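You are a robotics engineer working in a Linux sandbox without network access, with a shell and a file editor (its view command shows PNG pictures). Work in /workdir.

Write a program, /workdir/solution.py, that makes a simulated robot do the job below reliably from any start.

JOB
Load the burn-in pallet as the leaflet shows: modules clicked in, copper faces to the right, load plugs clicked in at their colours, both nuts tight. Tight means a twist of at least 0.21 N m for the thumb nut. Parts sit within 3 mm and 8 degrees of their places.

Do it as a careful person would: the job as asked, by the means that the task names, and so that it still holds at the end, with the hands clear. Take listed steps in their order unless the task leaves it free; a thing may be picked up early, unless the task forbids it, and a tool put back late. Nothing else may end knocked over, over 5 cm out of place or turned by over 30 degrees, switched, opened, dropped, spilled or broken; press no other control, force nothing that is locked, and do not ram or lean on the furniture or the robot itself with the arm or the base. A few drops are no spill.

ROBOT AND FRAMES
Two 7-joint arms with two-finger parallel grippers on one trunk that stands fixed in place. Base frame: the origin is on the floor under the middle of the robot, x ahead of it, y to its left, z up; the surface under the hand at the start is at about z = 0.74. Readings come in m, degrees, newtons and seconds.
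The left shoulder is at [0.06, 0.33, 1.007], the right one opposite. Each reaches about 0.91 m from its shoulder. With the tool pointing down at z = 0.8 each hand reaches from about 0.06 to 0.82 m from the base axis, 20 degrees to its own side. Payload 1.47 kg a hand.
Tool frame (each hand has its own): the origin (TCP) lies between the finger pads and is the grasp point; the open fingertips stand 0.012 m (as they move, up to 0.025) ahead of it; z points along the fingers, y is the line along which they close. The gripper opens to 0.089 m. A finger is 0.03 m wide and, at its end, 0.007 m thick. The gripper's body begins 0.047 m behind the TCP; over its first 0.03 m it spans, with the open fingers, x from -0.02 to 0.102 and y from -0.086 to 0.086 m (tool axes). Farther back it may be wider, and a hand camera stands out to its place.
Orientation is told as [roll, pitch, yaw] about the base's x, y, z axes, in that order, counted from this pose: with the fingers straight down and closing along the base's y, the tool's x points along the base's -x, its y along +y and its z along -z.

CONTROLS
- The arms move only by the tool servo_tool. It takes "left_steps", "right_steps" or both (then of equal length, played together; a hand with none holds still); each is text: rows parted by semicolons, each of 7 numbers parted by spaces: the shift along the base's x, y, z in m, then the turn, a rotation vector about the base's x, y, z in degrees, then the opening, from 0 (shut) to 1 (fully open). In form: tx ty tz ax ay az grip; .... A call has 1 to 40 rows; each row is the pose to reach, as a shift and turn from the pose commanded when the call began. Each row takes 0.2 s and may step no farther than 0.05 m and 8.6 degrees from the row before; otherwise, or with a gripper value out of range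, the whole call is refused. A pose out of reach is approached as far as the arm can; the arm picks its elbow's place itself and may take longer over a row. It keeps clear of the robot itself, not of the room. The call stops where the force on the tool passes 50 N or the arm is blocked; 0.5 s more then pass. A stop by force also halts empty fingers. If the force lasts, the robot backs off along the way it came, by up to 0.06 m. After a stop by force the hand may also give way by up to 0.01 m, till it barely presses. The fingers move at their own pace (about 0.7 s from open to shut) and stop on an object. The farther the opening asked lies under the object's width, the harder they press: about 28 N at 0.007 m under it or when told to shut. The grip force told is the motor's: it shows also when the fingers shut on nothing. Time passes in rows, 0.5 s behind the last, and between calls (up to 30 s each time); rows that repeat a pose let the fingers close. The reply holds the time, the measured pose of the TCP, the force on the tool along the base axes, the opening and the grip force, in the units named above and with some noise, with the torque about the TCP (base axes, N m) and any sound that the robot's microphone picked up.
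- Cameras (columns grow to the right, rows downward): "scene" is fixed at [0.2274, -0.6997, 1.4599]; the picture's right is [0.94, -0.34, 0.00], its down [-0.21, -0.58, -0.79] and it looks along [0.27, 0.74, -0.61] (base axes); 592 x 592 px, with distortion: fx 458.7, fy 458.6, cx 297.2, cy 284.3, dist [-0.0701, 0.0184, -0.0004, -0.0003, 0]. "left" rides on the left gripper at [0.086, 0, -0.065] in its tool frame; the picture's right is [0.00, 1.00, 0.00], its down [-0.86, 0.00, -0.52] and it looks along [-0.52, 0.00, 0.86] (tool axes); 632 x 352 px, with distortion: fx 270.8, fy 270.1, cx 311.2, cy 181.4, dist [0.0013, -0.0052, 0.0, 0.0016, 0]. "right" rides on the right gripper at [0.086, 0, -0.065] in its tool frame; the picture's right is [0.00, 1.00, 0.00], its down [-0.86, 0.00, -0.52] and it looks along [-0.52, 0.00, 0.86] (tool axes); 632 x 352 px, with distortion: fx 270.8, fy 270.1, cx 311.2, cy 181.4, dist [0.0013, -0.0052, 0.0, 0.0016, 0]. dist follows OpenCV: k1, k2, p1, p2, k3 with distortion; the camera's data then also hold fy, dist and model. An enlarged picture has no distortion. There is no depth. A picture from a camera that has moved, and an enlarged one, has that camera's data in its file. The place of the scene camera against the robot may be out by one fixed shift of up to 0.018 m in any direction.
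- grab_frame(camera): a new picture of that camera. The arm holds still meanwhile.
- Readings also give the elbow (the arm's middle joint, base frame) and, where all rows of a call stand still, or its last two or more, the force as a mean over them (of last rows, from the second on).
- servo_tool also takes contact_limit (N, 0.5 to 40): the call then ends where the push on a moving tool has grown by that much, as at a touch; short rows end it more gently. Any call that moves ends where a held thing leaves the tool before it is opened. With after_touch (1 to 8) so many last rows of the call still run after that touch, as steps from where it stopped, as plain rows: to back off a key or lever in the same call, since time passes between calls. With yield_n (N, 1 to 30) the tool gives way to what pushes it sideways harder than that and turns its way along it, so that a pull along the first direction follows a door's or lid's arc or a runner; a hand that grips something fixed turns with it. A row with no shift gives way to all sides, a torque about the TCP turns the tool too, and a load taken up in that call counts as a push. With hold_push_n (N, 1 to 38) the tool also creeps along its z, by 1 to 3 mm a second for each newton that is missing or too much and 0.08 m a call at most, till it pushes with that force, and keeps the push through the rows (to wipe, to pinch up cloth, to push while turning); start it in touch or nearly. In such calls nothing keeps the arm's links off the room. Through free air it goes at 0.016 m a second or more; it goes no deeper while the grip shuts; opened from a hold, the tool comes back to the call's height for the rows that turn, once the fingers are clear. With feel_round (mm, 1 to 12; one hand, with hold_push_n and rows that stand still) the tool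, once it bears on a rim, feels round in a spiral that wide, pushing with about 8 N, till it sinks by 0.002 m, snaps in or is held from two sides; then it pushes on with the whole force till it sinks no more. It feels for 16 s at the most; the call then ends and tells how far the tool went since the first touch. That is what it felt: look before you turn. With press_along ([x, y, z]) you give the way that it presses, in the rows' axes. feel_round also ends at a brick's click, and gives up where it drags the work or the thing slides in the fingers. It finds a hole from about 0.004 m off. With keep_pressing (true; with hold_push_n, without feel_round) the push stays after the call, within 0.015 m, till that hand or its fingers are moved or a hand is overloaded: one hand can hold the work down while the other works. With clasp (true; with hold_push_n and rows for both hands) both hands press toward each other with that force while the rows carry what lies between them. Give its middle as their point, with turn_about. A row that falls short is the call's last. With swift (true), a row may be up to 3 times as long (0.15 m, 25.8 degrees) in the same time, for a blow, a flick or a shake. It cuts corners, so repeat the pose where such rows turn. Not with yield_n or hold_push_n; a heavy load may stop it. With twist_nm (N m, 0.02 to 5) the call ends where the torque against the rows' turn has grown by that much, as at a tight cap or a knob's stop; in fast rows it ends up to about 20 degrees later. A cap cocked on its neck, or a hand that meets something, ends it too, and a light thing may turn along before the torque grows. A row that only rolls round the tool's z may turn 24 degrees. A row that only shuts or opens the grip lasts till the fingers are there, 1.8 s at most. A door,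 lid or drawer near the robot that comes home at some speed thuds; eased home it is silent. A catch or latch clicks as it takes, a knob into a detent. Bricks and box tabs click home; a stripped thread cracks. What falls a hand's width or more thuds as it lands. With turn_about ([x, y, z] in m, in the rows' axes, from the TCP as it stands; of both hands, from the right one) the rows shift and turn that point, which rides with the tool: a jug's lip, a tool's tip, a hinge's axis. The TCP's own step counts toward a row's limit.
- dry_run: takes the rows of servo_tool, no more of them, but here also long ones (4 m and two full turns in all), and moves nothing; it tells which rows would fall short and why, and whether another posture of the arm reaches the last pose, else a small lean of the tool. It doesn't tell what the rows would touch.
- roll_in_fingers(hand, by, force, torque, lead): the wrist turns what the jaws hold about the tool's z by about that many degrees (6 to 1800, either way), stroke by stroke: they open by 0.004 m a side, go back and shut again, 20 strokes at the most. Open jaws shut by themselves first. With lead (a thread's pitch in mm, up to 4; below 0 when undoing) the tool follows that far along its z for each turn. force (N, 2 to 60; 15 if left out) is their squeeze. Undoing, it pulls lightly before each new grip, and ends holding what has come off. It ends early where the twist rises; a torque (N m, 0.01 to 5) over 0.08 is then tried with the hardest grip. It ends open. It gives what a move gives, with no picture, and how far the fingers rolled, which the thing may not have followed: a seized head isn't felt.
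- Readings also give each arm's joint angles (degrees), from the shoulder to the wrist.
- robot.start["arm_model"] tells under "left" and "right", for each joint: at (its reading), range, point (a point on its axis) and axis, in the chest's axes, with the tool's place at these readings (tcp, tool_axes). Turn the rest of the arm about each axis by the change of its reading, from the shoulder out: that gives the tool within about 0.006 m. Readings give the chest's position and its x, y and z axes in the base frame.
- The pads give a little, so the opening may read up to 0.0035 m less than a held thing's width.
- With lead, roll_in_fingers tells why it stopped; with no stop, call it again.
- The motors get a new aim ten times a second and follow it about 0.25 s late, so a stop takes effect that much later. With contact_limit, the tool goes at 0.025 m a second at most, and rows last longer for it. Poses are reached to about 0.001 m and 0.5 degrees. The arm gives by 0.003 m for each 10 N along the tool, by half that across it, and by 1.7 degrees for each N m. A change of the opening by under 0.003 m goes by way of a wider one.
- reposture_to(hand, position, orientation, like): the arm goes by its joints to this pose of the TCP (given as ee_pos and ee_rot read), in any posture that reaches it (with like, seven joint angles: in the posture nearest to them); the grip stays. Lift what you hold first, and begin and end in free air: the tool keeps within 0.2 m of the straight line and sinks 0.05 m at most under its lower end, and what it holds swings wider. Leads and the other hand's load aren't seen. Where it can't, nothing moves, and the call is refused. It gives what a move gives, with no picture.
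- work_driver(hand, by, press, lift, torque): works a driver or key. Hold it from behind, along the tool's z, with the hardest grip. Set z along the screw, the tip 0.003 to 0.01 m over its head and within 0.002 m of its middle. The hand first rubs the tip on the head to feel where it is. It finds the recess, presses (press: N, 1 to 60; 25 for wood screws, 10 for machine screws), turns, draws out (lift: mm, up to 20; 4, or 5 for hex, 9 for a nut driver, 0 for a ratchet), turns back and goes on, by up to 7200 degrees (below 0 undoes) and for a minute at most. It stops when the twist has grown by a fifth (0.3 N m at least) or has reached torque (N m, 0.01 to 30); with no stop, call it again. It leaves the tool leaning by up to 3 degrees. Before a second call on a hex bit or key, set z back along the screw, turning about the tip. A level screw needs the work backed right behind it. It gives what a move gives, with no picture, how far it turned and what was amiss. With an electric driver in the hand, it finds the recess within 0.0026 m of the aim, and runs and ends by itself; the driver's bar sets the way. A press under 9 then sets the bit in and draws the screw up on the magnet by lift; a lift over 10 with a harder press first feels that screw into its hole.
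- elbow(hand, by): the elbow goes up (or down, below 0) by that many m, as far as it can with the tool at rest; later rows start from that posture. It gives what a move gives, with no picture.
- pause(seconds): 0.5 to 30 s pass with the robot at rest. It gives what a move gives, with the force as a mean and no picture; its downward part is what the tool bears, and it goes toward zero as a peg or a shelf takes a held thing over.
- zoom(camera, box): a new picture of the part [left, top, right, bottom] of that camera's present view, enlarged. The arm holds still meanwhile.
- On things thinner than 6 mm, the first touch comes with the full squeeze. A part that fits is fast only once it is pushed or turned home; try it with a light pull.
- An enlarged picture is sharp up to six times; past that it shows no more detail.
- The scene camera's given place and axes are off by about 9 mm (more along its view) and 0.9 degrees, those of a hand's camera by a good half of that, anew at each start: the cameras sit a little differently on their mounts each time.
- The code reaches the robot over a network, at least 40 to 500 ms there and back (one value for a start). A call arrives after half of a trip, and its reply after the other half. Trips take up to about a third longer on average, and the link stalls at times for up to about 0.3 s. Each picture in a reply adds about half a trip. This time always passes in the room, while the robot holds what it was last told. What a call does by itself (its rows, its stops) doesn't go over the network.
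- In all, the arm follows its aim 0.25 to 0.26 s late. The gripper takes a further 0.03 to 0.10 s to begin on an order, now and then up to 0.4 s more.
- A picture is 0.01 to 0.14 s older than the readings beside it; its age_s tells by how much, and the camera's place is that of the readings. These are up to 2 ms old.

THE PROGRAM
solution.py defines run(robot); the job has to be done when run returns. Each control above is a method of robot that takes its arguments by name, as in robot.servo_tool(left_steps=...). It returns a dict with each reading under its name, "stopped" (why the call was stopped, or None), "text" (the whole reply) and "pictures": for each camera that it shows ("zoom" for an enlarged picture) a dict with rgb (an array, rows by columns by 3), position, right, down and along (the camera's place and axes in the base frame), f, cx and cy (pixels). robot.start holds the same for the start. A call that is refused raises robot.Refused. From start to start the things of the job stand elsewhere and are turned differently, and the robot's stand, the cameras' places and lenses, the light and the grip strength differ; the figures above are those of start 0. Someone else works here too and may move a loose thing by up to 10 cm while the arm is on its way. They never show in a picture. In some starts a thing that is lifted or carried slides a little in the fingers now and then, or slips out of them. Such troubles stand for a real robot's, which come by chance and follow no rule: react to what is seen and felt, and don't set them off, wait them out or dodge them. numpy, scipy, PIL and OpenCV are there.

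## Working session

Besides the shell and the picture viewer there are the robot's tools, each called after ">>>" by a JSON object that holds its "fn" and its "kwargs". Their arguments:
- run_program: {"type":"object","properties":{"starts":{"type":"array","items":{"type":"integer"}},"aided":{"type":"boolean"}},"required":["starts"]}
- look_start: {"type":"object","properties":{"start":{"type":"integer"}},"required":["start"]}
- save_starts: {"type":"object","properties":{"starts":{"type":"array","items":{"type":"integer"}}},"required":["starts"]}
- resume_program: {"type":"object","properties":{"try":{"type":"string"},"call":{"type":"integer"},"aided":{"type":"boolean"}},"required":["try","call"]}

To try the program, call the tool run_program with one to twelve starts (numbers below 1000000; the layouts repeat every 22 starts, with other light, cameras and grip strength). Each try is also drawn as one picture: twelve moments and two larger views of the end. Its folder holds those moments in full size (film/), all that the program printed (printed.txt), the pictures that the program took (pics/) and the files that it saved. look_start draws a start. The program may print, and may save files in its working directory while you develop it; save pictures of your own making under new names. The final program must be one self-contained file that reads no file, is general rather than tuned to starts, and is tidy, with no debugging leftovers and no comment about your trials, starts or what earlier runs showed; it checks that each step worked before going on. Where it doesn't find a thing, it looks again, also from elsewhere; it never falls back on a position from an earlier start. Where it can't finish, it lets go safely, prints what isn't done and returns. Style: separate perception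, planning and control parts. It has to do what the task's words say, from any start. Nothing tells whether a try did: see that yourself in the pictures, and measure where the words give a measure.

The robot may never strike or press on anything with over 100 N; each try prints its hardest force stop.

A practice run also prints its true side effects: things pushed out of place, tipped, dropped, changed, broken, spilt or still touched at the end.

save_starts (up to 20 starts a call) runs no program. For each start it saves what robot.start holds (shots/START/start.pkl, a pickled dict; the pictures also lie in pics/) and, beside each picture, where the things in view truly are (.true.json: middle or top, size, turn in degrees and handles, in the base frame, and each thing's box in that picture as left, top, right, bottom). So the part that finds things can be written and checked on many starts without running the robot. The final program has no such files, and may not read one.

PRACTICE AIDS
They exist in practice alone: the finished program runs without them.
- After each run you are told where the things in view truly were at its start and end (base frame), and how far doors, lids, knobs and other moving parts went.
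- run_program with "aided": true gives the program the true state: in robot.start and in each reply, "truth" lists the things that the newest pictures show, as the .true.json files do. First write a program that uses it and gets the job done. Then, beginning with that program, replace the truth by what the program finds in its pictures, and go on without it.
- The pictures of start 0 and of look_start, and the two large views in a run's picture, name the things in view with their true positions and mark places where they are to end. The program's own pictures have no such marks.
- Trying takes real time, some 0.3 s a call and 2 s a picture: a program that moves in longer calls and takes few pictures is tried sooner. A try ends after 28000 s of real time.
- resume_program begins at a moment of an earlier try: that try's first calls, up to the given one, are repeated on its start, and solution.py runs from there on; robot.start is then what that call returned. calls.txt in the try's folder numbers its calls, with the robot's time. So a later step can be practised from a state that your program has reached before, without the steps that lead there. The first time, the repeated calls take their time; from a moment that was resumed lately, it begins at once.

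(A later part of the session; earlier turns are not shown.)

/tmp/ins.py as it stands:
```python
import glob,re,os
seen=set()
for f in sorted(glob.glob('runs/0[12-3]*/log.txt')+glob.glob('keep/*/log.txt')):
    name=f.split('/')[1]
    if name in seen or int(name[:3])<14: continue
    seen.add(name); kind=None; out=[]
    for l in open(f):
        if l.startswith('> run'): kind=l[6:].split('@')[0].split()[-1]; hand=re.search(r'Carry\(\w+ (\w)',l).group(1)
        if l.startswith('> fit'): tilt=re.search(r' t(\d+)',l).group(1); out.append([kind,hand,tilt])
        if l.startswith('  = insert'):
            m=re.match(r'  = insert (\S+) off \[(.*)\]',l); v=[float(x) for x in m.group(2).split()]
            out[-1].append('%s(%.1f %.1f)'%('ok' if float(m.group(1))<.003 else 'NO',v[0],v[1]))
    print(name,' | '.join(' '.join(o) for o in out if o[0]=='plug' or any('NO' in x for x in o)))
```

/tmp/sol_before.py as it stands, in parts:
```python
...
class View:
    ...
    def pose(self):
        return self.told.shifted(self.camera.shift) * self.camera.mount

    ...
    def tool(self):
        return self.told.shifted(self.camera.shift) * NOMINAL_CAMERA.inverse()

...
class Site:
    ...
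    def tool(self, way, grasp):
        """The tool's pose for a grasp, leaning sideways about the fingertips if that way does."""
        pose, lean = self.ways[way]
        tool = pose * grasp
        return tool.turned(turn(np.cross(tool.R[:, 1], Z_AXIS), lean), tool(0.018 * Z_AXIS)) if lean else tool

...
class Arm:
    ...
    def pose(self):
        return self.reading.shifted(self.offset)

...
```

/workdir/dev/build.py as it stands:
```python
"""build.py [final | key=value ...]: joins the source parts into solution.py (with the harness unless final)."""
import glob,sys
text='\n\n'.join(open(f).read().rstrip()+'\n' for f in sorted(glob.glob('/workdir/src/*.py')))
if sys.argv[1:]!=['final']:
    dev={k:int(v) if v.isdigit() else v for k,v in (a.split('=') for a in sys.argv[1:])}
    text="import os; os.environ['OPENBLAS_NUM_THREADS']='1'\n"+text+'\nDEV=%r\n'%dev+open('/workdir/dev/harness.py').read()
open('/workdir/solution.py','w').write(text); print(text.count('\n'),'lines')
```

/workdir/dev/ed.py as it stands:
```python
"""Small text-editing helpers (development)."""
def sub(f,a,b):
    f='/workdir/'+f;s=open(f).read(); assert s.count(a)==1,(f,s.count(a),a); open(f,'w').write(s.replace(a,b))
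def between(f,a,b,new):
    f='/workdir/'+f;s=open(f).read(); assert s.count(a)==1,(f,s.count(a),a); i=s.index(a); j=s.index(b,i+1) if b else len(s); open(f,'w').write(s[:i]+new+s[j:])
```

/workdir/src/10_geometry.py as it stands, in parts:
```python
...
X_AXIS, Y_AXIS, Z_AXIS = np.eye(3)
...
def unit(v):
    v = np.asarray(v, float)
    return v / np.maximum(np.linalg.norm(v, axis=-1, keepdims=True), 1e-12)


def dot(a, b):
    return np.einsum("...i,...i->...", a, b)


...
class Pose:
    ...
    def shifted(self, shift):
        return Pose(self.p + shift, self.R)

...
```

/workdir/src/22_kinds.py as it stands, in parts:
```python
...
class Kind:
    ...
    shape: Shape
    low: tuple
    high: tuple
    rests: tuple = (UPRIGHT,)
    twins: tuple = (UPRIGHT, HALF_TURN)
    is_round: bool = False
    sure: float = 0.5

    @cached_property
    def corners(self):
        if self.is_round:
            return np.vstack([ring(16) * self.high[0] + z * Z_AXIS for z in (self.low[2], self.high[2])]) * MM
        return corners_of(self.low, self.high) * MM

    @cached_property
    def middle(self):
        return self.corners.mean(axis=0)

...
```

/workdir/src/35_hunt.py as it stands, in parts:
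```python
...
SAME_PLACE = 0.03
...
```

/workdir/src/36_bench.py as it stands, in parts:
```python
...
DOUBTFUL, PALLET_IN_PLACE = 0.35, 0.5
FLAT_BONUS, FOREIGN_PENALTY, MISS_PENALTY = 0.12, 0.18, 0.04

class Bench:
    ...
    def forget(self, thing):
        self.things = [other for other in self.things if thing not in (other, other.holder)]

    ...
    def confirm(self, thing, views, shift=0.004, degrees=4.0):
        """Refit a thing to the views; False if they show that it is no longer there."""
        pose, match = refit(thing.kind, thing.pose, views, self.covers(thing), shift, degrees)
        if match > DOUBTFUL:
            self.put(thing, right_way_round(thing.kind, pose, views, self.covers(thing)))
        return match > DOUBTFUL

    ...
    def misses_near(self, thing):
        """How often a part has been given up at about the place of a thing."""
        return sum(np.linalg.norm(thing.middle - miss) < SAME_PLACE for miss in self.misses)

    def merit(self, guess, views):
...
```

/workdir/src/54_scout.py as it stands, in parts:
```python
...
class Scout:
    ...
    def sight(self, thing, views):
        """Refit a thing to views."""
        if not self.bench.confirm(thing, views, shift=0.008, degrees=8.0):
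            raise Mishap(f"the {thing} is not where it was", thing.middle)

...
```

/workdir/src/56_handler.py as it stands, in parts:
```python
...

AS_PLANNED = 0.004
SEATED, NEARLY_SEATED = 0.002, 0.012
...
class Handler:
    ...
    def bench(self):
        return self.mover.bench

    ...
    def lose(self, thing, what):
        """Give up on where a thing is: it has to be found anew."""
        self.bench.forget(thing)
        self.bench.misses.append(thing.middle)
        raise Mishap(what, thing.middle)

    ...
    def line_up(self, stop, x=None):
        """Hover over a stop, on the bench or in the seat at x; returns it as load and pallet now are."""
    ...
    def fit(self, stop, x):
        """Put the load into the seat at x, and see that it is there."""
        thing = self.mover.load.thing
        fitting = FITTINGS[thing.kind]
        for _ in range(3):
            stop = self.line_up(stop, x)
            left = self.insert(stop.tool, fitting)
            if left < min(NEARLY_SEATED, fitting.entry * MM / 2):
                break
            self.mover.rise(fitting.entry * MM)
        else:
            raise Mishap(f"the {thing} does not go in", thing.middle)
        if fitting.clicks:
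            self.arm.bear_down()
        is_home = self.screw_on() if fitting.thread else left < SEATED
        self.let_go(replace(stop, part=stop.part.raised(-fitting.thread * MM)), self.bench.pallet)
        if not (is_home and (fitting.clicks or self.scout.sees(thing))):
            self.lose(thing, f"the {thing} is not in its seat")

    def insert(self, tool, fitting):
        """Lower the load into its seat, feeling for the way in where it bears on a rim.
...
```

```bash
cd /workdir; ls keep/029_start9903 | head; grep -n "feel_round" keep/029_start9903/calls.txt | cut -c1-200 | head -30; cat keep/029_start9903/printed.txt; sed -i 's/float(m.group(1))<.003/m.group(1) not in ("False",) and (m.group(1)=="True" or float(m.group(1))<.003)/' /tmp/ins.py; python3 /tmp/ins.py | cut -c1-230 | grep -v "_start[0-9]* $"
```

```text
calls.txt
film
film.png
pics
printed.txt
solution.py
Trouble: the power module slipped out of the fingers.
Trouble: the heat sink is not in its seat.
Trouble: the orange load plug does not go in.
Trouble: the white load plug does not go in.
The pallet is loaded.
031_start14311 plug r 40 ok(0.2 0.5) | plug r 50 NO(2.9 7.2) NO(-1.3 -4.4) ok(-0.5 -2.1) | plug r 50 ok(0.2 -0.3) | plug r 50 ok(-0.0 -0.1) | plug r 50 ok(0.1 -0.2)
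017_start0 plug r 0 ok(0.0 -0.2) | plug l 50 ok(-0.2 0.8) | plug l 50 ok(-0.2 0.1) | plug l 50 ok(-0.1 0.3) | plug r 50 ok(-0.3 0.3)
017_start1 plug r 0 ok(0.7 0.6) | plug r 0 ok(0.3 0.2) | plug l 60 ok(0.2 -0.3) | plug r 0 ok(0.4 -0.4) | plug r 0 ok(0.1 -0.7)
017_start2 plug l 40 ok(-0.2 -0.1) | plug r 0 ok(0.4 -0.3) | plug r 0 ok(-0.0 -0.3) | plug r 50 ok(-0.6 0.3) | plug l 50 ok(-0.7 0.4)
017_start3 plug r 0 ok(-0.1 -0.7) | plug r 50 ok(0.3 -0.2) | plug r 50 ok(0.1 0.7) | plug l 50 ok(-0.3 0.6) | plug r 50 ok(0.1 0.9)
017_start4 module l 0 NO(-0.2 -0.6) NO(0.3 0.5) ok(0.6 1.3)
017_start5 plug l 40 ok(-0.1 0.9) | plug l 50 ok(-0.2 0.7) | plug r 50 ok(-0.1 0.5) | plug l 50 ok(0.6 0.1) | plug r 50 ok(1.7 -0.5)
018_start0 plug r 0 ok(0.1 -0.1) | plug l 50 ok(-0.6 0.6)
018_start4 plug l 40 ok(0.4 -0.9) | plug r 60 ok(0.1 0.0) | plug r 0 ok(0.3 -1.3) | plug r 50 ok(0.4 0.4) | plug r 10 ok(-0.1 -0.3)
018_start7 plug r 50 NO(0.7 -8.2) NO(-2.2 -7.4) NO(0.2 0.1)
018_start8 plug r 50 NO(4.2 -4.9) NO(-0.7 -2.8) NO(-0.4 -0.3) | plug l 50 ok(0.4 1.1) | plug r 50 ok(0.3 -0.1) | plug r 50 ok(0.8 2.0) | plug l 50 ok(0.1 0.0) | plug r 50 ok(0.1 0.2)
018_start9 plug r 60 ok(-0.1 0.1) | plug r 0 ok(-0.0 -0.9) | plug r 50 ok(-0.2 0.6) | plug l 50 ok(0.3 0.8) | plug r 10 ok(0.1 -0.2)
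019_start10 plug r 0 ok(-0.5 -0.4) | plug r 0 ok(-0.7 -0.8) | plug l 50 ok(-0.1 0.2) | plug r 60 ok(-0.8 -0.2) | plug r 0 ok(-0.1 -0.4)
019_start11 sink l 10 NO(0.3 -1.5) | sink l 0 NO(1.5 -2.3) | plug l 40 ok(0.0 0.0) | plug r 50 ok(-0.1 -0.0) | plug r 50 ok(0.2 0.8) | plug r 50 ok(-0.1 0.1) | plug r 50 ok(0.1 -0.9)
019_start12 plug r 40 ok(-0.0 0.6) | plug l 50 ok(-0.0 0.2) | plug l 50 ok(-0.1 0.2) | plug r 0 ok(-0.3 0.2) | plug r 10 ok(-0.5 -0.2)
019_start13 plug r 0 ok(-0.3 -0.4) | plug r 30 ok(-0.6 -1.2) | plug l 50 ok(0.5 -1.5) | plug r 50 ok(0.2 -0.2) | plug r 0 ok(-0.3 -0.4)
019_start14 plug r 0 ok(0.6 -0.2) | plug r 0 ok(0.0 -0.1) | plug l 50 ok(0.2 0.6) | plug r 60 ok(0.2 0.1) | plug r 0 ok(0.9 0.3)
019_start15 plug r 60 ok(-0.1 -0.3) | plug l 50 ok(0.3 0.8) | plug l 30 ok(-0.3 -0.4) | plug r 50 ok(-0.5 0.3) | plug r 0 | plug r 50 ok(-0.1 0.1)
020_start0 plug r 0 ok(0.1 -0.2) | plug l 50 ok(-0.2 -0.3) | plug l 50 ok(-0.4 0.2) | plug l 50 ok(-0.5 0.4) | plug r 50 ok(-0.1 0.2)
020_start16 sink r 0 NO(-1.5 0.8) | sink r 10 NO(-1.9 -1.6) | plug r 0 ok(0.6 0.5) | plug r 0 ok(0.8 -0.2) | plug l 50 ok(0.6 -0.0) | plug r 30 ok(0.6 0.3) | plug l 50 | plug r 30 ok(-0.4 0.0)
020_start17 plug r 50 ok(0.3 -0.1) | plug l 50 ok(-0.3 0.4) | plug l 50 ok(-0.3 -0.1) | plug r 50 ok(0.1 -0.0) | plug r 50 ok(0.3 0.1)
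020_start18 sink l 10 NO(0.5 -2.4) | plug l 40 ok(0.4 -0.4) | plug r 50 ok(-0.3 0.0) | plug r 50 ok(0.1 0.2) | plug r 10 ok(0.1 -0.3) | plug r 50 ok(-0.2 0.2)
020_start19 plug r 40 ok(-0.5 0.6) | plug r 50 ok(-0.1 0.2) | plug r 60 ok(-0.3 0.4) | plug r 10 ok(0.5 -0.5) | plug r 50 ok(-0.5 0.2)
020_start6 plug r 0 ok(0.0 -0.3) | plug r 50 ok(-0.1 0.0) | plug r 60 ok(0.3 0.8) | plug r 50 ok(0.3 0.4) | plug r 0 ok(1.2 -0.2)
021_start1 plug r 0 ok(0.3 0.4) | plug r 0 ok(0.0 0.7) | plug r 30 ok(-0.3 0.0) | plug r 0 ok(0.4 -0.3) | plug l 40 ok(0.4 0.3)
021_start12 plug r 40 ok(0.1 0.2) | plug r 50 ok(-0.8 -0.4) | plug l 50 ok(-0.3 0.5) | plug r 0 ok(-0.2 -0.5) | plug r 10 ok(0.0 -0.2)
021_start2 plug l 40 ok(-0.1 0.5) | plug r 0 ok(-0.2 -0.1) | plug r 0 ok(1.0 0.2) | plug r 60 ok(-0.7 1.4) | plug r 50 ok(0.1 0.6)
021_start3 plug r 0 ok(0.0 0.2) | plug r 50 ok(0.2 0.1) | plug r 50 ok(0.2 0.1) | plug r 50 ok(0.2 -0.1) | plug r 50 ok(-0.1 -0.1)
021_start5 plug l 40 ok(0.2 0.1) | plug r 50 ok(-0.4 -0.5) | plug r 50 ok(-0.1 0.2) | plug l 50 ok(0.4 0.8) | plug r 50 ok(-0.2 0.2)
021_start7 plug r 60 ok(0.3 -0.1) | plug r 0 ok(-0.6 -0.2) | plug r 50 ok(0.4 -0.1) | plug r 0 ok(-0.8 -0.3) | plug l 50 ok(-0.3 0.1)
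028_start12 plug r 40 ok(-0.2 0.4) | plug l 50 ok(0.1 0.2) | plug l 50 ok(-0.5 0.4) | plug r 0 ok(0.2 -0.2) | plug r 50 ok(-0.5 0.2)
028_start9 plug r 50 ok(0.3 1.0) | plug r 40 ok(0.3 1.5) | plug l 30 ok(0.0 -0.0) | plug l 50 ok(0.2 -0.3) | plug r 10 ok(0.7 -0.2)
```

```bash
cd /workdir; cat > /tmp/e.py <<'E'
import sys; sys.path.insert(0,'dev')
from ed import *
sub('src/54_scout.py','''        """Refit a thing to views."""
        if not self.bench.confirm(thing, views, shift=0.008, degrees=8.0):
            raise''','''        """Refit a thing to views; one that they do not show has to be found anew."""
        if not self.bench.confirm(thing, views, shift=0.008, degrees=8.0):
            self.bench.give_up(thing)
            raise''')
sub('src/56_handler.py','''        self.bench.forget(thing)
        self.bench.misses.append(thing.middle)
''','''        self.bench.give_up(thing)
''')
sub('src/36_bench.py','''    @cached_property
    def leaflet_covers''','''    def give_up(self, thing):
        """Forget a part that did not lie as believed, and trust the same sight less from now on."""
        self.forget(thing)
        self.misses.append(thing)

    @cached_property
    def leaflet_covers''')
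sub('src/36_bench.py','''        """How often a part has been given up at about the place of a thing."""
        return sum(np.linalg.norm(thing.middle - miss) < SAME_PLACE for miss in self.misses)
''','''        """How often a part has been given up at about the place of a thing; one with the same side up counts twice."""
        near = [miss for miss in self.misses if np.linalg.norm(thing.middle - miss.middle) < SAME_PLACE]
        return len(near) + sum(dot(miss.pose.R[2], thing.pose.R[2]) > 0.9 for miss in near)
''')
sub('src/36_bench.py','0.12, 0.18, 0.04','0.12, 0.18, 0.02')
sub('src/56_handler.py','''        """Put the load into the seat at x, and see that it is there."""
''','''        """Put the load into the seat at x, and see that it is there.

        Further tries aim a little to either side, as the load may have slid along the pads without showing it.
        """
''')
sub('src/56_handler.py','''        for _ in range(3):
            stop = self.line_up(stop, x)
            left = self.insert(stop.tool, fitting)
''','''        for aside in (0.0, UNSEEN_SLIDE, -UNSEEN_SLIDE):
            stop = self.line_up(stop, x)
            left = self.insert(stop.tool.shifted(aside * unit(np.cross(stop.tool.R[:, 1], Z_AXIS))), fitting)
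''')
sub('src/56_handler.py','AS_PLANNED = 0.004','AS_PLANNED, UNSEEN_SLIDE = 0.004, 0.002')
E
python3 /tmp/e.py; grep -n "misses" src/*.py dev/*.py; grep -n "class Thing" -B2 -A32 src/22_kinds.py; grep -n "def dot" -A4 src/10_geometry.py; grep -n "ADVANCE\|MISHAP" keep/031_start9903/log.txt | head -40
```

```text
src/36_bench.py:22:        self.failed_reaches, self.misses = [], []
src/36_bench.py:68:        self.misses.append(thing)
src/36_bench.py:229:    def misses_near(self, thing):
src/36_bench.py:231:        near = [miss for miss in self.misses if np.linalg.norm(thing.middle - miss.middle) < SAME_PLACE]
src/36_bench.py:237:        return self.likeness(guess, views) - FOREIGN_PENALTY * is_foreign - MISS_PENALTY * self.misses_near(guess)
src/45_strokes.py:56:                yield Stroke(tool.raised(top), shift, True, cost + PRESSING_COST * (1 + self.bench.misses_near(self.thing)))
src/54_scout.py:113:            self.bench.misses.clear()
src/58_job.py:71:            self.handler.nudge(min(things, key=self.bench.misses_near))
69-
70-@dataclass(eq=False)
71:class Thing:
72-    """A thing on the bench. Its holder is the pallet or rack that it sits in."""
73-    kind: Kind
74-    pose: Pose
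75-    colour: str = ""
76-    holder: "Thing" = None
77-
78-    def __str__(self):
79-        return f"{self.colour} {self.kind.name}".strip()
80-
81-    @property
82-    def middle(self):
83-        return self.pose(self.kind.middle)
84-
85-    @property
86-    def corners(self):
87-        return self.pose(self.kind.corners)
88-
89-    def overlaps(self, other):
90-        """Whether the core of one of two things reaches into the other's box."""
91-        for a, b in ((self, other), (other, self)):
92-            core = b.pose.inverse()(a.pose(a.kind.middle + np.linspace(0, 0.8, 5)[:, None, None]
93-                                           * (a.kind.corners - a.kind.middle))) / MM
94-            if ((core > b.kind.low) & (core < b.kind.high)).all(axis=-1).any():
95-                return True
96-        return False
14:def dot(a, b):
15-    return np.einsum("...i,...i->...", a, b)
16-
17-
18-def ring(count):
55:== ADVANCE power module call 46 t 72 real 68 cpu 19
86:== ADVANCE power module call 64 t 128 real 101 cpu 20
111:== ADVANCE power module call 79 t 163 real 125 cpu 21
137:== ADVANCE power module call 95 t 197 real 147 cpu 21
164:== ADVANCE power module call 112 t 235 real 174 cpu 22
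191:== ADVANCE power module call 129 t 278 real 203 cpu 22
192:== ADVANCE heat sink call 129 t 278 real 203 cpu 22
217:== ADVANCE heat sink call 143 t 308 real 223 cpu 24
242:== ADVANCE heat sink call 157 t 335 real 242 cpu 24
256:!! MISHAP the heat sink slipped out of the fingers [624.5 122.5 886.2]
281:== ADVANCE heat sink call 179 t 384 real 287 cpu 35
292:!! MISHAP the hand met something on its way to the heat sink [558.3 167.4 779.7]
323:== ADVANCE heat sink call 205 t 450 real 333 cpu 46
336:== ADVANCE heat sink call 212 t 475 real 347 cpu 47
349:!! MISHAP the fingers missed the heat sink [558.7 173.9 780.9]
385:== ADVANCE heat sink call 243 t 555 real 401 cpu 58
396:!! MISHAP the hand met something on its way to the heat sink [560.1 182.4 779.8]
421:== ADVANCE heat sink call 265 t 608 real 450 cpu 69
432:!! MISHAP the hand met something on its way to the heat sink [558.7 182.4 779.6]
461:== ADVANCE heat sink call 289 t 661 real 494 cpu 81
475:!! MISHAP the hand met something on its way to the heat sink [559.  182.2 779.7]
508:== ADVANCE heat sink call 318 t 738 real 545 cpu 92
520:!! MISHAP the hand met something on its way to the heat sink [559.5 182.7 779.9]
545:== ADVANCE heat sink call 341 t 795 real 587 cpu 102
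557:!! MISHAP the hand met something on its way to the heat sink [560.3 184.2 779.6]
587:== ADVANCE heat sink call 368 t 862 real 631 cpu 112
617:== ADVANCE heat sink call 385 t 908 real 657 cpu 113
645:== ADVANCE heat sink call 401 t 942 real 680 cpu 113
1004:== ADVANCE heat sink call 601 t 1457 real 1173 cpu 298
1016:== ADVANCE heat sink call 607 t 1480 real 1190 cpu 299
1037:== ADVANCE heat sink call 620 t 1506 real 1215 cpu 301
1044:!! MISHAP the heat sink is not where it was [ 452.  -180.   766.7]
1061:== ADVANCE heat sink call 631 t 1527 real 1229 cpu 302
1069:!! MISHAP the heat sink is not where it was [ 448.2 -178.5  766.7]
1085:== ADVANCE heat sink call 642 t 1558 real 1247 cpu 303
1095:!! MISHAP the heat sink is not where it was [ 448.  -178.1  766.7]
1112:== ADVANCE heat sink call 655 t 1586 real 1263 cpu 304
1120:!! MISHAP the heat sink is not where it was [ 447.7 -178.2  766.7]
1137:== ADVANCE heat sink call 667 t 1619 real 1280 cpu 305
1147:!! MISHAP the heat sink is not where it was [ 447.9 -178.   766.7]
```

```bash
cd /workdir; cat > /tmp/e.py <<'E'
import sys; sys.path.insert(0,'dev')
from ed import *
sub('src/36_bench.py','''one with the same side up counts twice."""''','''one with another side up counts half."""''')
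sub('src/36_bench.py','''        return len(near) + sum(dot(miss.pose.R[2], thing.pose.R[2]) > 0.9 for miss in near)
''','''        return sum(1.0 if dot(miss.pose.R[2], thing.pose.R[2]) > 0.9 else 0.5 for miss in near)
''')
sub('src/36_bench.py','0.12, 0.18, 0.02','0.12, 0.18, 0.04')
E
python3 /tmp/e.py; ls runs/031_start9903 | head -30; python3 dev/build.py try=031_start9903 call=179 until="load plug" most=14
```

```text
calls.txt
film
film.png
log.txt
pics
printed.txt
replies.pkl
solution.py
state_112.pkl
state_129.pkl
state_143.pkl
state_157.pkl
state_179.pkl
state_205.pkl
state_212.pkl
state_243.pkl
state_265.pkl
state_289.pkl
state_318.pkl
state_341.pkl
state_368.pkl
state_385.pkl
state_401.pkl
state_46.pkl
state_601.pkl
state_607.pkl
state_620.pkl
state_631.pkl
state_64.pkl
state_642.pkl
3228 lines
```

>>> {"fn": "resume_program", "kwargs": {"try": "031_start9903", "call": 179, "aided": true}}

```text
start 9903: the program ran to its end; ended at 1618 s after 461 calls; force stops 0; side effects: none; picture: runs/032_start9903/film.png
truly, at the start (base frame, m): burn-in pallet middle [0.6, 0.125, 0.793], turned -93.0 degrees; locking bar middle [0.755, 0.124, 0.746], turned -88.0 degrees; heat sink middle [0.532, -0.185, 0.767], turned -100.0 degrees; heat sink middle [0.417, 0.184, 0.767], turned -89.0 degrees; heat sink middle [0.365, -0.146, 0.767], turned -64.0 degrees; heat sink middle [0.688, -0.352, 0.767], turned 158.0 degrees; heat sink middle [0.34, -0.038, 0.767], turned -130.0 degrees; long sleeve middle [0.612, 0.551, 0.773], turned -44.0 degrees; long sleeve middle [0.346, 0.431, 0.773], turned -61.0 degrees; power module middle [0.365, 0.317, 0.761], turned 69.0 degrees; power module middle [0.551, 0.358, 0.761], turned -73.0 degrees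; power module middle [0.428, 0.4, 0.761], turned 98.0 degrees; power module middle [0.669, 0.374, 0.761], turned -92.0 degrees; power module middle [0.664, 0.423, 0.761], turned 88.0 degrees; white load plug middle [0.505, -0.09, 0.748], turned -160.0 degrees; yellow load plug middle [0.617, -0.174, 0.748], turned -110.0 degrees
truly, at the end (base frame, m): burn-in pallet middle [0.6, 0.125, 0.793], turned -93.0 degrees; locking bar middle [0.755, 0.124, 0.746], turned -88.0 degrees; heat sink middle [0.626, 0.123, 0.793], turned -93.0 degrees; heat sink middle [0.563, 0.196, 0.793], turned 67.0 degrees; heat sink middle [0.631, 0.228, 0.793], turned -93.0 degrees; heat sink middle [0.622, 0.072, 0.793], turned -93.0 degrees; heat sink middle [0.628, 0.175, 0.793], turned -93.0 degrees; long sleeve middle [0.612, 0.551, 0.773], turned -44.0 degrees; long sleeve middle [0.346, 0.431, 0.773], turned -61.0 degrees; power module middle [0.631, 0.227, 0.779], turned -93.0 degrees; power module middle [0.619, 0.019, 0.779], turned -93.0 degrees; power module middle [0.628, 0.175, 0.779], turned -93.0 degrees; power module middle [0.622, 0.071, 0.779], turned -93.0 degrees; power module middle [0.625, 0.123, 0.779], turned -93.0 degrees; white load plug middle [0.505, -0.09, 0.748], turned -160.0 degrees; yellow load plug middle [0.617, -0.174, 0.748], turned -110.0 degrees
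Trouble: the hand met something on its way to the heat sink.
Trouble: the heat sink could not be picked up as it lay.
Trouble: the heat sink could not be picked up as it lay.
Trouble: the heat sink could not be picked up as it lay.
Trouble: the heat sink could not be picked up as it lay.
Trouble: the heat sink could not be picked up as it lay.
Trouble: the heat sink could not be picked up as it lay.
Trouble: the heat sink could not be picked up as it lay.
Trouble: the heat sink could not be picked up as it lay.
Trouble: the way is blocked.
Trouble: the heat sink could not be picked up as it lay.
Stopped: dev stop.
Not done: 1 x heat sink, 5 x load plug, 2 x sleeve, 1 x locking bar, 2 x thumb nut, tightening the nuts.
```

```bash
cd /workdir; cp -al runs/032_* keep/; grep -v "^  #\|look_round\|follow_pallet\|confirm [a-z]* *load\|confirm thumb\|confirm rack\|confirm lock" runs/032_start9903/log.txt | cut -c1-330 | head -120
```

```text
== ADVANCE power module call 179 t 0 real 0 cpu 1
== ADVANCE heat sink call 179 t 0 real 0 cpu 1
  = plan_next 0 cpu1.8
> run heat sink@P(554.2 167.8 753.1 y87.6 t9.0) Carry(carry left w38 c6.8 Stop(P(559.8 167.6 803.3 y177.6 t1.0) o54) Stop(P(421.9 -153.2 790.2 y-150.0 t10.0) o54)) 0
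  = confirm heat sink True views 1 match 0.71 d[-0.1 -0.1  0. ] r[-0.  -0.   0.1] truth-est [1.7 7.5 8.3] yaw -3.0 tilt 90 cpu0.1
!! MISHAP the hand met something on its way to the heat sink [558.3 167.5 779.7]
> refresh [558.3 167.5 779.7] heat sink
  = add: lacking [('heat sink', 1)] 
  = add: lacking [('heat sink', 1)] plug:0.36
  = hunt  heat sink at [558.3 167.5 779.7] reach 0.17 views 3 -> 0.75 [560.3 174.9 788.2] up [ 99.2 -12.9  -0.3] truth-est [-0.3  0.1 -0.2] yaw -3.0 tilt 90 | 0.57 [582.7 176.5 817.1] up [ 0.4 99.8 -6. ] truth-est [-22.7  -1.5 -29.1] yaw -3.0 tilt 90 cpu4.0
  = hunt  heat sink at [560.3 174.9 788.2] reach 0.04 views 5 -> 0.75 [560.5 174.7 787.7] up [-99.1  13.1  -0.2] truth-est [-0.5  0.3  0.3] yaw -3.0 tilt 90 | 0.47 [587.  175.2 819.8] up [ 2.6 99.6  9.1] truth-est [-27.   -0.2 -31.8] yaw -3.0 tilt 90 cpu4.5
  = take_in heat sink@P(559.0 147.8 787.8 y79.2 t89.9) seated False cpu0.4
== ADVANCE heat sink call 200 t 426 real 52 cpu 14
  = plan_next 0 cpu1.8
> nudge heat sink@P(559.0 147.8 787.8 y79.2 t89.9)
  = plan left presses False c1.7 P(577.0 128.1 825.9 y-160.6 t0.0) [-15.   42.4   0. ] cpu0.4
  = confirm heat sink True views 1 match 0.70 d[-0.5  0.2  0. ] r[ 0.  -0.   0.2] truth-est [0.  0.1 0.3] yaw -3.0 tilt 90 cpu0.1
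!! MISHAP the heat sink could not be picked up as it lay [560.  174.9 787.7]
> refresh [560.  174.9 787.7] heat sink
  = add: lacking [('heat sink', 1)] 
  = add: lacking [('heat sink', 1)] plug:0.92
  = hunt  heat sink at [560.  174.9 787.7] reach 0.17 views 3 -> 0.80 [559.8 184.9 787.7] up [ 98.3 -18.4   0.2] truth-est [0.2 0.1 0.3] yaw -3.0 tilt 90 | 0.59 [589.9 180.4 826.1] up [-18.2  98.2   5.7] truth-est [-29.9   4.6 -38.1] yaw -3.0 tilt 90 cpu3.6
> park 
> park 
  = hunt  heat sink at [559.8 184.9 787.7] reach 0.04 views 5 -> 0.75 [559.7 185.1 787.8] up [ 98.2 -18.8   0.3] truth-est [ 0.3 -0.1  0.2] yaw -3.0 tilt 90 | 0.49 [587.3 186.5 814. ] up [ 6.  99.2 10.9] truth-est [-27.3  -1.5 -26. ] yaw -3.0 tilt 90 cpu4.4
  = take_in heat sink@P(558.7 158.1 787.7 y-3.1 t89.8) seated False cpu0.4
== ADVANCE heat sink call 227 t 497 real 124 cpu 27
  = plan_next 0 cpu2.5
> nudge heat sink@P(558.7 158.1 787.7 y-3.1 t89.8)
  = plan left presses False c2.0 P(576.9 136.5 825.9 y109.4 t0.0) [-10.   28.3   0. ] cpu1.2
> park 
> park 
  = confirm heat sink True views 1 match 0.77 d[0.2 0.  0. ] r[ 0.  -0.  -0.1] truth-est [ 0.1 -0.1  0.2] yaw -3.0 tilt 90 cpu0.0
!! MISHAP the heat sink could not be picked up as it lay [559.9 185.1 787.8]
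> refresh [559.9 185.1 787.8] heat sink
  = add: lacking [('heat sink', 1)] 
  = add: lacking [('heat sink', 1)] plug:0.32
  = hunt  heat sink at [559.9 185.1 787.8] reach 0.17 views 3 -> 0.74 [562.7 196.5 792.2] up [ 79.5 -24.2 -55.7] truth-est [ 0.3 -0.5  0.8] yaw 67.0 tilt 124 | 0.47 [585.8 181.9 831.6] up [37.4 92.7  3.7] truth-est [-22.8  14.1 -38.6] yaw 67.0 tilt 124 | 0.39 [575.8 149.  826.5] up [   2.1   -1.2 -100. ] truth-est [-12.8  47.  -
> park 
> park 
> park 
> park 
  = hunt  heat sink at [562.7 196.5 792.2] reach 0.04 views 5 -> 0.73 [562.7 196.4 792.1] up [ 79.3 -24.  -55.9] truth-est [ 0.3 -0.4  0.9] yaw 67.0 tilt 124 | 0.37 [582.9 174.  818.2] up [  7.9 -92.8  36.4] truth-est [-19.9  22.  -25.2] yaw 67.0 tilt 124 | 0.31 [592.8 203.5 823.9] up [-92.7  34.9 -13.8] truth-est [-29.8  -7.5 -
  = take_in heat sink@P(565.4 174.1 807.2 y-99.9 t56.0) seated False cpu0.5
== ADVANCE heat sink call 260 t 594 real 227 cpu 45
  = plan_next 0 cpu5.7
> nudge heat sink@P(565.4 174.1 807.2 y-99.9 t56.0)
  = plan left presses False c2.0 P(610.1 193.8 845.9 y176.9 t0.0) [-17.    0.9   0. ] cpu0.5
  = confirm heat sink True views 1 match 0.61 d[-0.1  0.7  0. ] r[ 0.  -0.  -0.9] truth-est [ 0.4 -1.1  0.9] yaw 67.0 tilt 124 cpu0.1
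!! MISHAP the heat sink could not be picked up as it lay [562.6 197.1 792.1]
> refresh [562.6 197.1 792.1] heat sink
  = add: lacking [('heat sink', 1)] 
  = add: lacking [('heat sink', 1)] plug:0.32
  = hunt  heat sink at [562.6 197.1 792.1] reach 0.17 views 3 -> 0.69 [562.6 197.1 791.5] up [ 79.8 -24.3 -55.2] truth-est [ 0.4 -1.1  1.5] yaw 67.0 tilt 124 | 0.53 [588.7 190.  832.4] up [-45.6  89.    0.1] truth-est [-25.7   6.  -39.4] yaw 67.0 tilt 124 cpu4.2
  = hunt  heat sink at [562.6 197.1 791.5] reach 0.04 views 5 -> 0.72 [562.6 196.7 791.7] up [-79.6  24.2 -55.6] truth-est [ 0.4 -0.7  1.3] yaw 67.0 tilt 124 | 0.42 [583.7 174.6 818.8] up [ 30.8  93.7 -16.4] truth-est [-20.7  21.4 -25.8] yaw 67.0 tilt 124 cpu6.6
  = take_in heat sink@P(565.4 174.4 806.7 y80.1 t56.3) seated False cpu0.5
== ADVANCE heat sink call 283 t 655 real 323 cpu 66
  = plan_next 0 cpu5.1
> nudge heat sink@P(565.4 174.4 806.7 y80.1 t56.3)
  = plan left presses False c2.0 P(608.0 194.2 845.9 y86.9 t0.0) [-17.    0.9   0. ] cpu0.5
  = confirm heat sink True views 1 match 0.67 d[0.1 0.5 0. ] r[0.  0.  0.2] truth-est [ 0.2 -1.1  1.3] yaw 67.0 tilt 124 cpu0.1
!! MISHAP the heat sink could not be picked up as it lay [562.8 197.1 791.7]
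> refresh [562.8 197.1 791.7] heat sink
  = add: lacking [('heat sink', 1)] 
  = add: lacking [('heat sink', 1)] 
  = hunt  heat sink at [562.8 197.1 791.7] reach 0.17 views 3 -> 0.70 [562.7 196.4 792. ] up [-79.4  24.2 -55.7] truth-est [ 0.3 -0.4  1. ] yaw 67.0 tilt 124 | 0.44 [619.2 175.2 847.3] up [34.9 93.3  9. ] truth-est [  8.8  -0.2 -54.3] yaw -93.0 tilt 0 cpu4.1
> park 
> park 
  = hunt  heat sink at [562.7 196.4 792. ] reach 0.04 views 5 -> 0.67 [562.7 196.4 792. ] up [ 79.7 -24.1 -55.4] truth-est [ 0.3 -0.4  1. ] yaw 67.0 tilt 124 | 0.43 [594.1 179.4 829.8] up [ 43.1 -87.5  22.1] truth-est [ 33.9  -4.4 -36.8] yaw -93.0 tilt 0 cpu6.3
  = take_in heat sink@P(565.5 174.1 807.0 y-99.7 t56.3) seated False cpu0.5
== ADVANCE heat sink call 308 t 723 real 407 cpu 84
  = plan_next 0 cpu5.3
> nudge heat sink@P(565.5 174.1 807.0 y-99.7 t56.3)
  = plan left presses False c2.0 P(608.1 194.0 845.9 y-93.0 t0.0) [-17.    0.9   0. ] cpu0.5
  = confirm heat sink True views 1 match 0.86 d[ 0.3 -1.3  0. ] r[-0.   0.   0.1] truth-est [-0.   0.9  1. ] yaw 67.0 tilt 124 cpu0.1
!! MISHAP the heat sink could not be picked up as it lay [563.  195.1 792. ]
> refresh [563.  195.1 792. ] heat sink
  = add: lacking [('heat sink', 1)] 
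  = add: lacking [('heat sink', 1)] plug:0.34
  = hunt  heat sink at [563.  195.1 792. ] reach 0.17 views 3 -> 0.66 [562.9 196.5 791.6] up [ 79.6 -24.3 -55.4] truth-est [ 0.1 -0.5  1.4] yaw 67.0 tilt 124 | 0.35 [606.8  56.2 819. ] up [-55.3  71.2 -43.2]  cpu3.7
> park 
> park 
  = hunt  heat sink at [562.9 196.5 791.6] reach 0.04 views 5 -> 0.69 [562.8 196.4 792. ] up [-79.5  24.3 -55.6] truth-est [ 0.2 -0.4  1. ] yaw 67.0 tilt 124 | 0.46 [589.1 175.4 814.3] up [-6.6 99.8 -1.8] truth-est [-26.1  20.6 -21.3] yaw 67.0 tilt 124 | 0.30 [601.6 173.7 844.4] up [66.1 75.  -4.1] truth-est [ 26.4   1.3 -51.4] 
  = take_in heat sink@P(565.5 174.1 807.0 y80.1 t56.2) seated False cpu0.4
== ADVANCE heat sink call 334 t 799 real 496 cpu 101
  = plan_next 0 cpu4.1
> nudge heat sink@P(565.5 174.1 807.0 y80.1 t56.2)
  = plan left presses False c2.4 P(610.2 193.9 845.9 y-3.1 t0.0) [-17.    0.9   0. ] cpu0.4
  = confirm heat sink True views 1 match 0.80 d[0.1 0.1 0. ] r[ 0.  -0.  -0.3] truth-est [ 0.1 -0.5  1. ] yaw 67.0 tilt 124 cpu0.1
!! MISHAP the heat sink could not be picked up as it lay [562.9 196.5 792. ]
> refresh [562.9 196.5 792. ] heat sink
  = add: lacking [('heat sink', 1)] 
  = add: lacking [('heat sink', 1)] 
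  = hunt  heat sink at [562.9 196.5 792. ] reach 0.17 views 3 -> 0.62 [562.7 196.5 791.8] up [ 79.8 -24.  -55.2] truth-est [ 0.3 -0.5  1.2] yaw 67.0 tilt 124 | 0.41 [592.5 178.9 827.8] up [-14.4  97.8  15. ] truth-est [-29.5  17.1 -34.8] yaw 67.0 tilt 124 | 0.31 [590.6 221.9 833.5] up [ 90.6 -42.1  -4.1] truth-est [-27.6 -25.9 -
  = hunt  heat sink at [562.7 196.5 791.8] reach 0.04 views 5 -> 0.63 [562.6 196.6 791.8] up [-79.5  24.2 -55.7] truth-est [ 0.4 -0.6  1.2] yaw 67.0 tilt 124 | 0.42 [583.4 180.9 823.1] up [38.3 87.  31. ] truth-est [-20.4  15.1 -30.1] yaw 67.0 tilt 124 | 0.39 [559.1 220.6 773.3] up [-0.  99.6 -9.1] truth-est [  3.9 -24.6  19.7] 
  = take_in heat sink@P(565.3 174.3 806.8 y80.2 t56.2) seated False cpu0.4
== ADVANCE heat sink call 358 t 860 real 575 cpu 117
  = plan_next 0 cpu3.3
> nudge heat sink@P(565.3 174.3 806.8 y80.2 t56.2)
  = plan left presses False c4.5 P(610.0 194.1 845.9 y176.9 t0.0) [-17.    0.9   0. ] cpu0.3
  = confirm heat sink True views 1 match 0.63 d[0.2 0.6 0. ] r[ 0.   0.  -0.9] truth-est [ 0.3 -1.2  1.2] yaw 67.0 tilt 124 cpu0.1
!! MISHAP the heat sink could not be picked up as it lay [562.7 197.2 791.8]
> refresh [562.7 197.2 791.8] heat sink
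  = add: lacking [('heat sink', 1)] 
  = add: lacking [('heat sink', 1)] plug:0.36
  = hunt  heat sink at [562.7 197.2 791.8] reach 0.17 views 3 -> 0.60 [562.8 196.5 791.9] up [ 79.4 -24.1 -55.8] truth-est [ 0.2 -0.5  1.1] yaw 67.0 tilt 124 | 0.41 [577.2 147.4 823.2] up [ 12.3  -1.4 -99.2] truth-est [-14.2  48.6 -30.2] yaw 67.0 tilt 124 | 0.39 [590.2 190.6 826.4] up [ 96.6  12.4 -22.5] truth-est [-27.2   5.4 -
> park 
> park 
> park 
> park 
  = hunt  heat sink at [562.8 196.5 791.9] reach 0.04 views 5 -> 0.59 [562.8 196.7 791.8] up [ 79.5 -24.1 -55.6] truth-est [ 0.2 -0.7  1.2] yaw 67.0 tilt 124 | 0.43 [575.3 154.  829.1] up [  5.8 -99.5   8.2] truth-est [-12.3  42.  -36.1] yaw 67.0 tilt 124 | 0.42 [589.7 194.7 832.1] up [ 97.8  13.8 -15.7] truth-est [-26.7   1.3 -
  = take_in heat sink@P(565.5 174.4 806.8 y-99.9 t56.2) seated False cpu0.6
== ADVANCE heat sink call 388 t 942 real 658 cpu 135
  = plan_next 0 cpu5.8
> nudge heat sink@P(565.5 174.4 806.8 y-99.9 t56.2)
  = plan left presses False c4.5 P(608.2 194.2 845.9 y86.9 t0.0) [-17.    0.9   0. ] cpu0.4
  = confirm heat sink True views 1 match 0.71 d[-0.   0.3  0. ] r[0.  0.  0.3] truth-est [ 0.2 -1.   1.2] yaw 67.0 tilt 124 cpu0.1
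!! MISHAP the heat sink could not be picked up as it lay [562.8 197.  791.8]
> refresh [562.8 197.  791.8] heat sink
  = add: lacking [('heat sink', 1)] 
```

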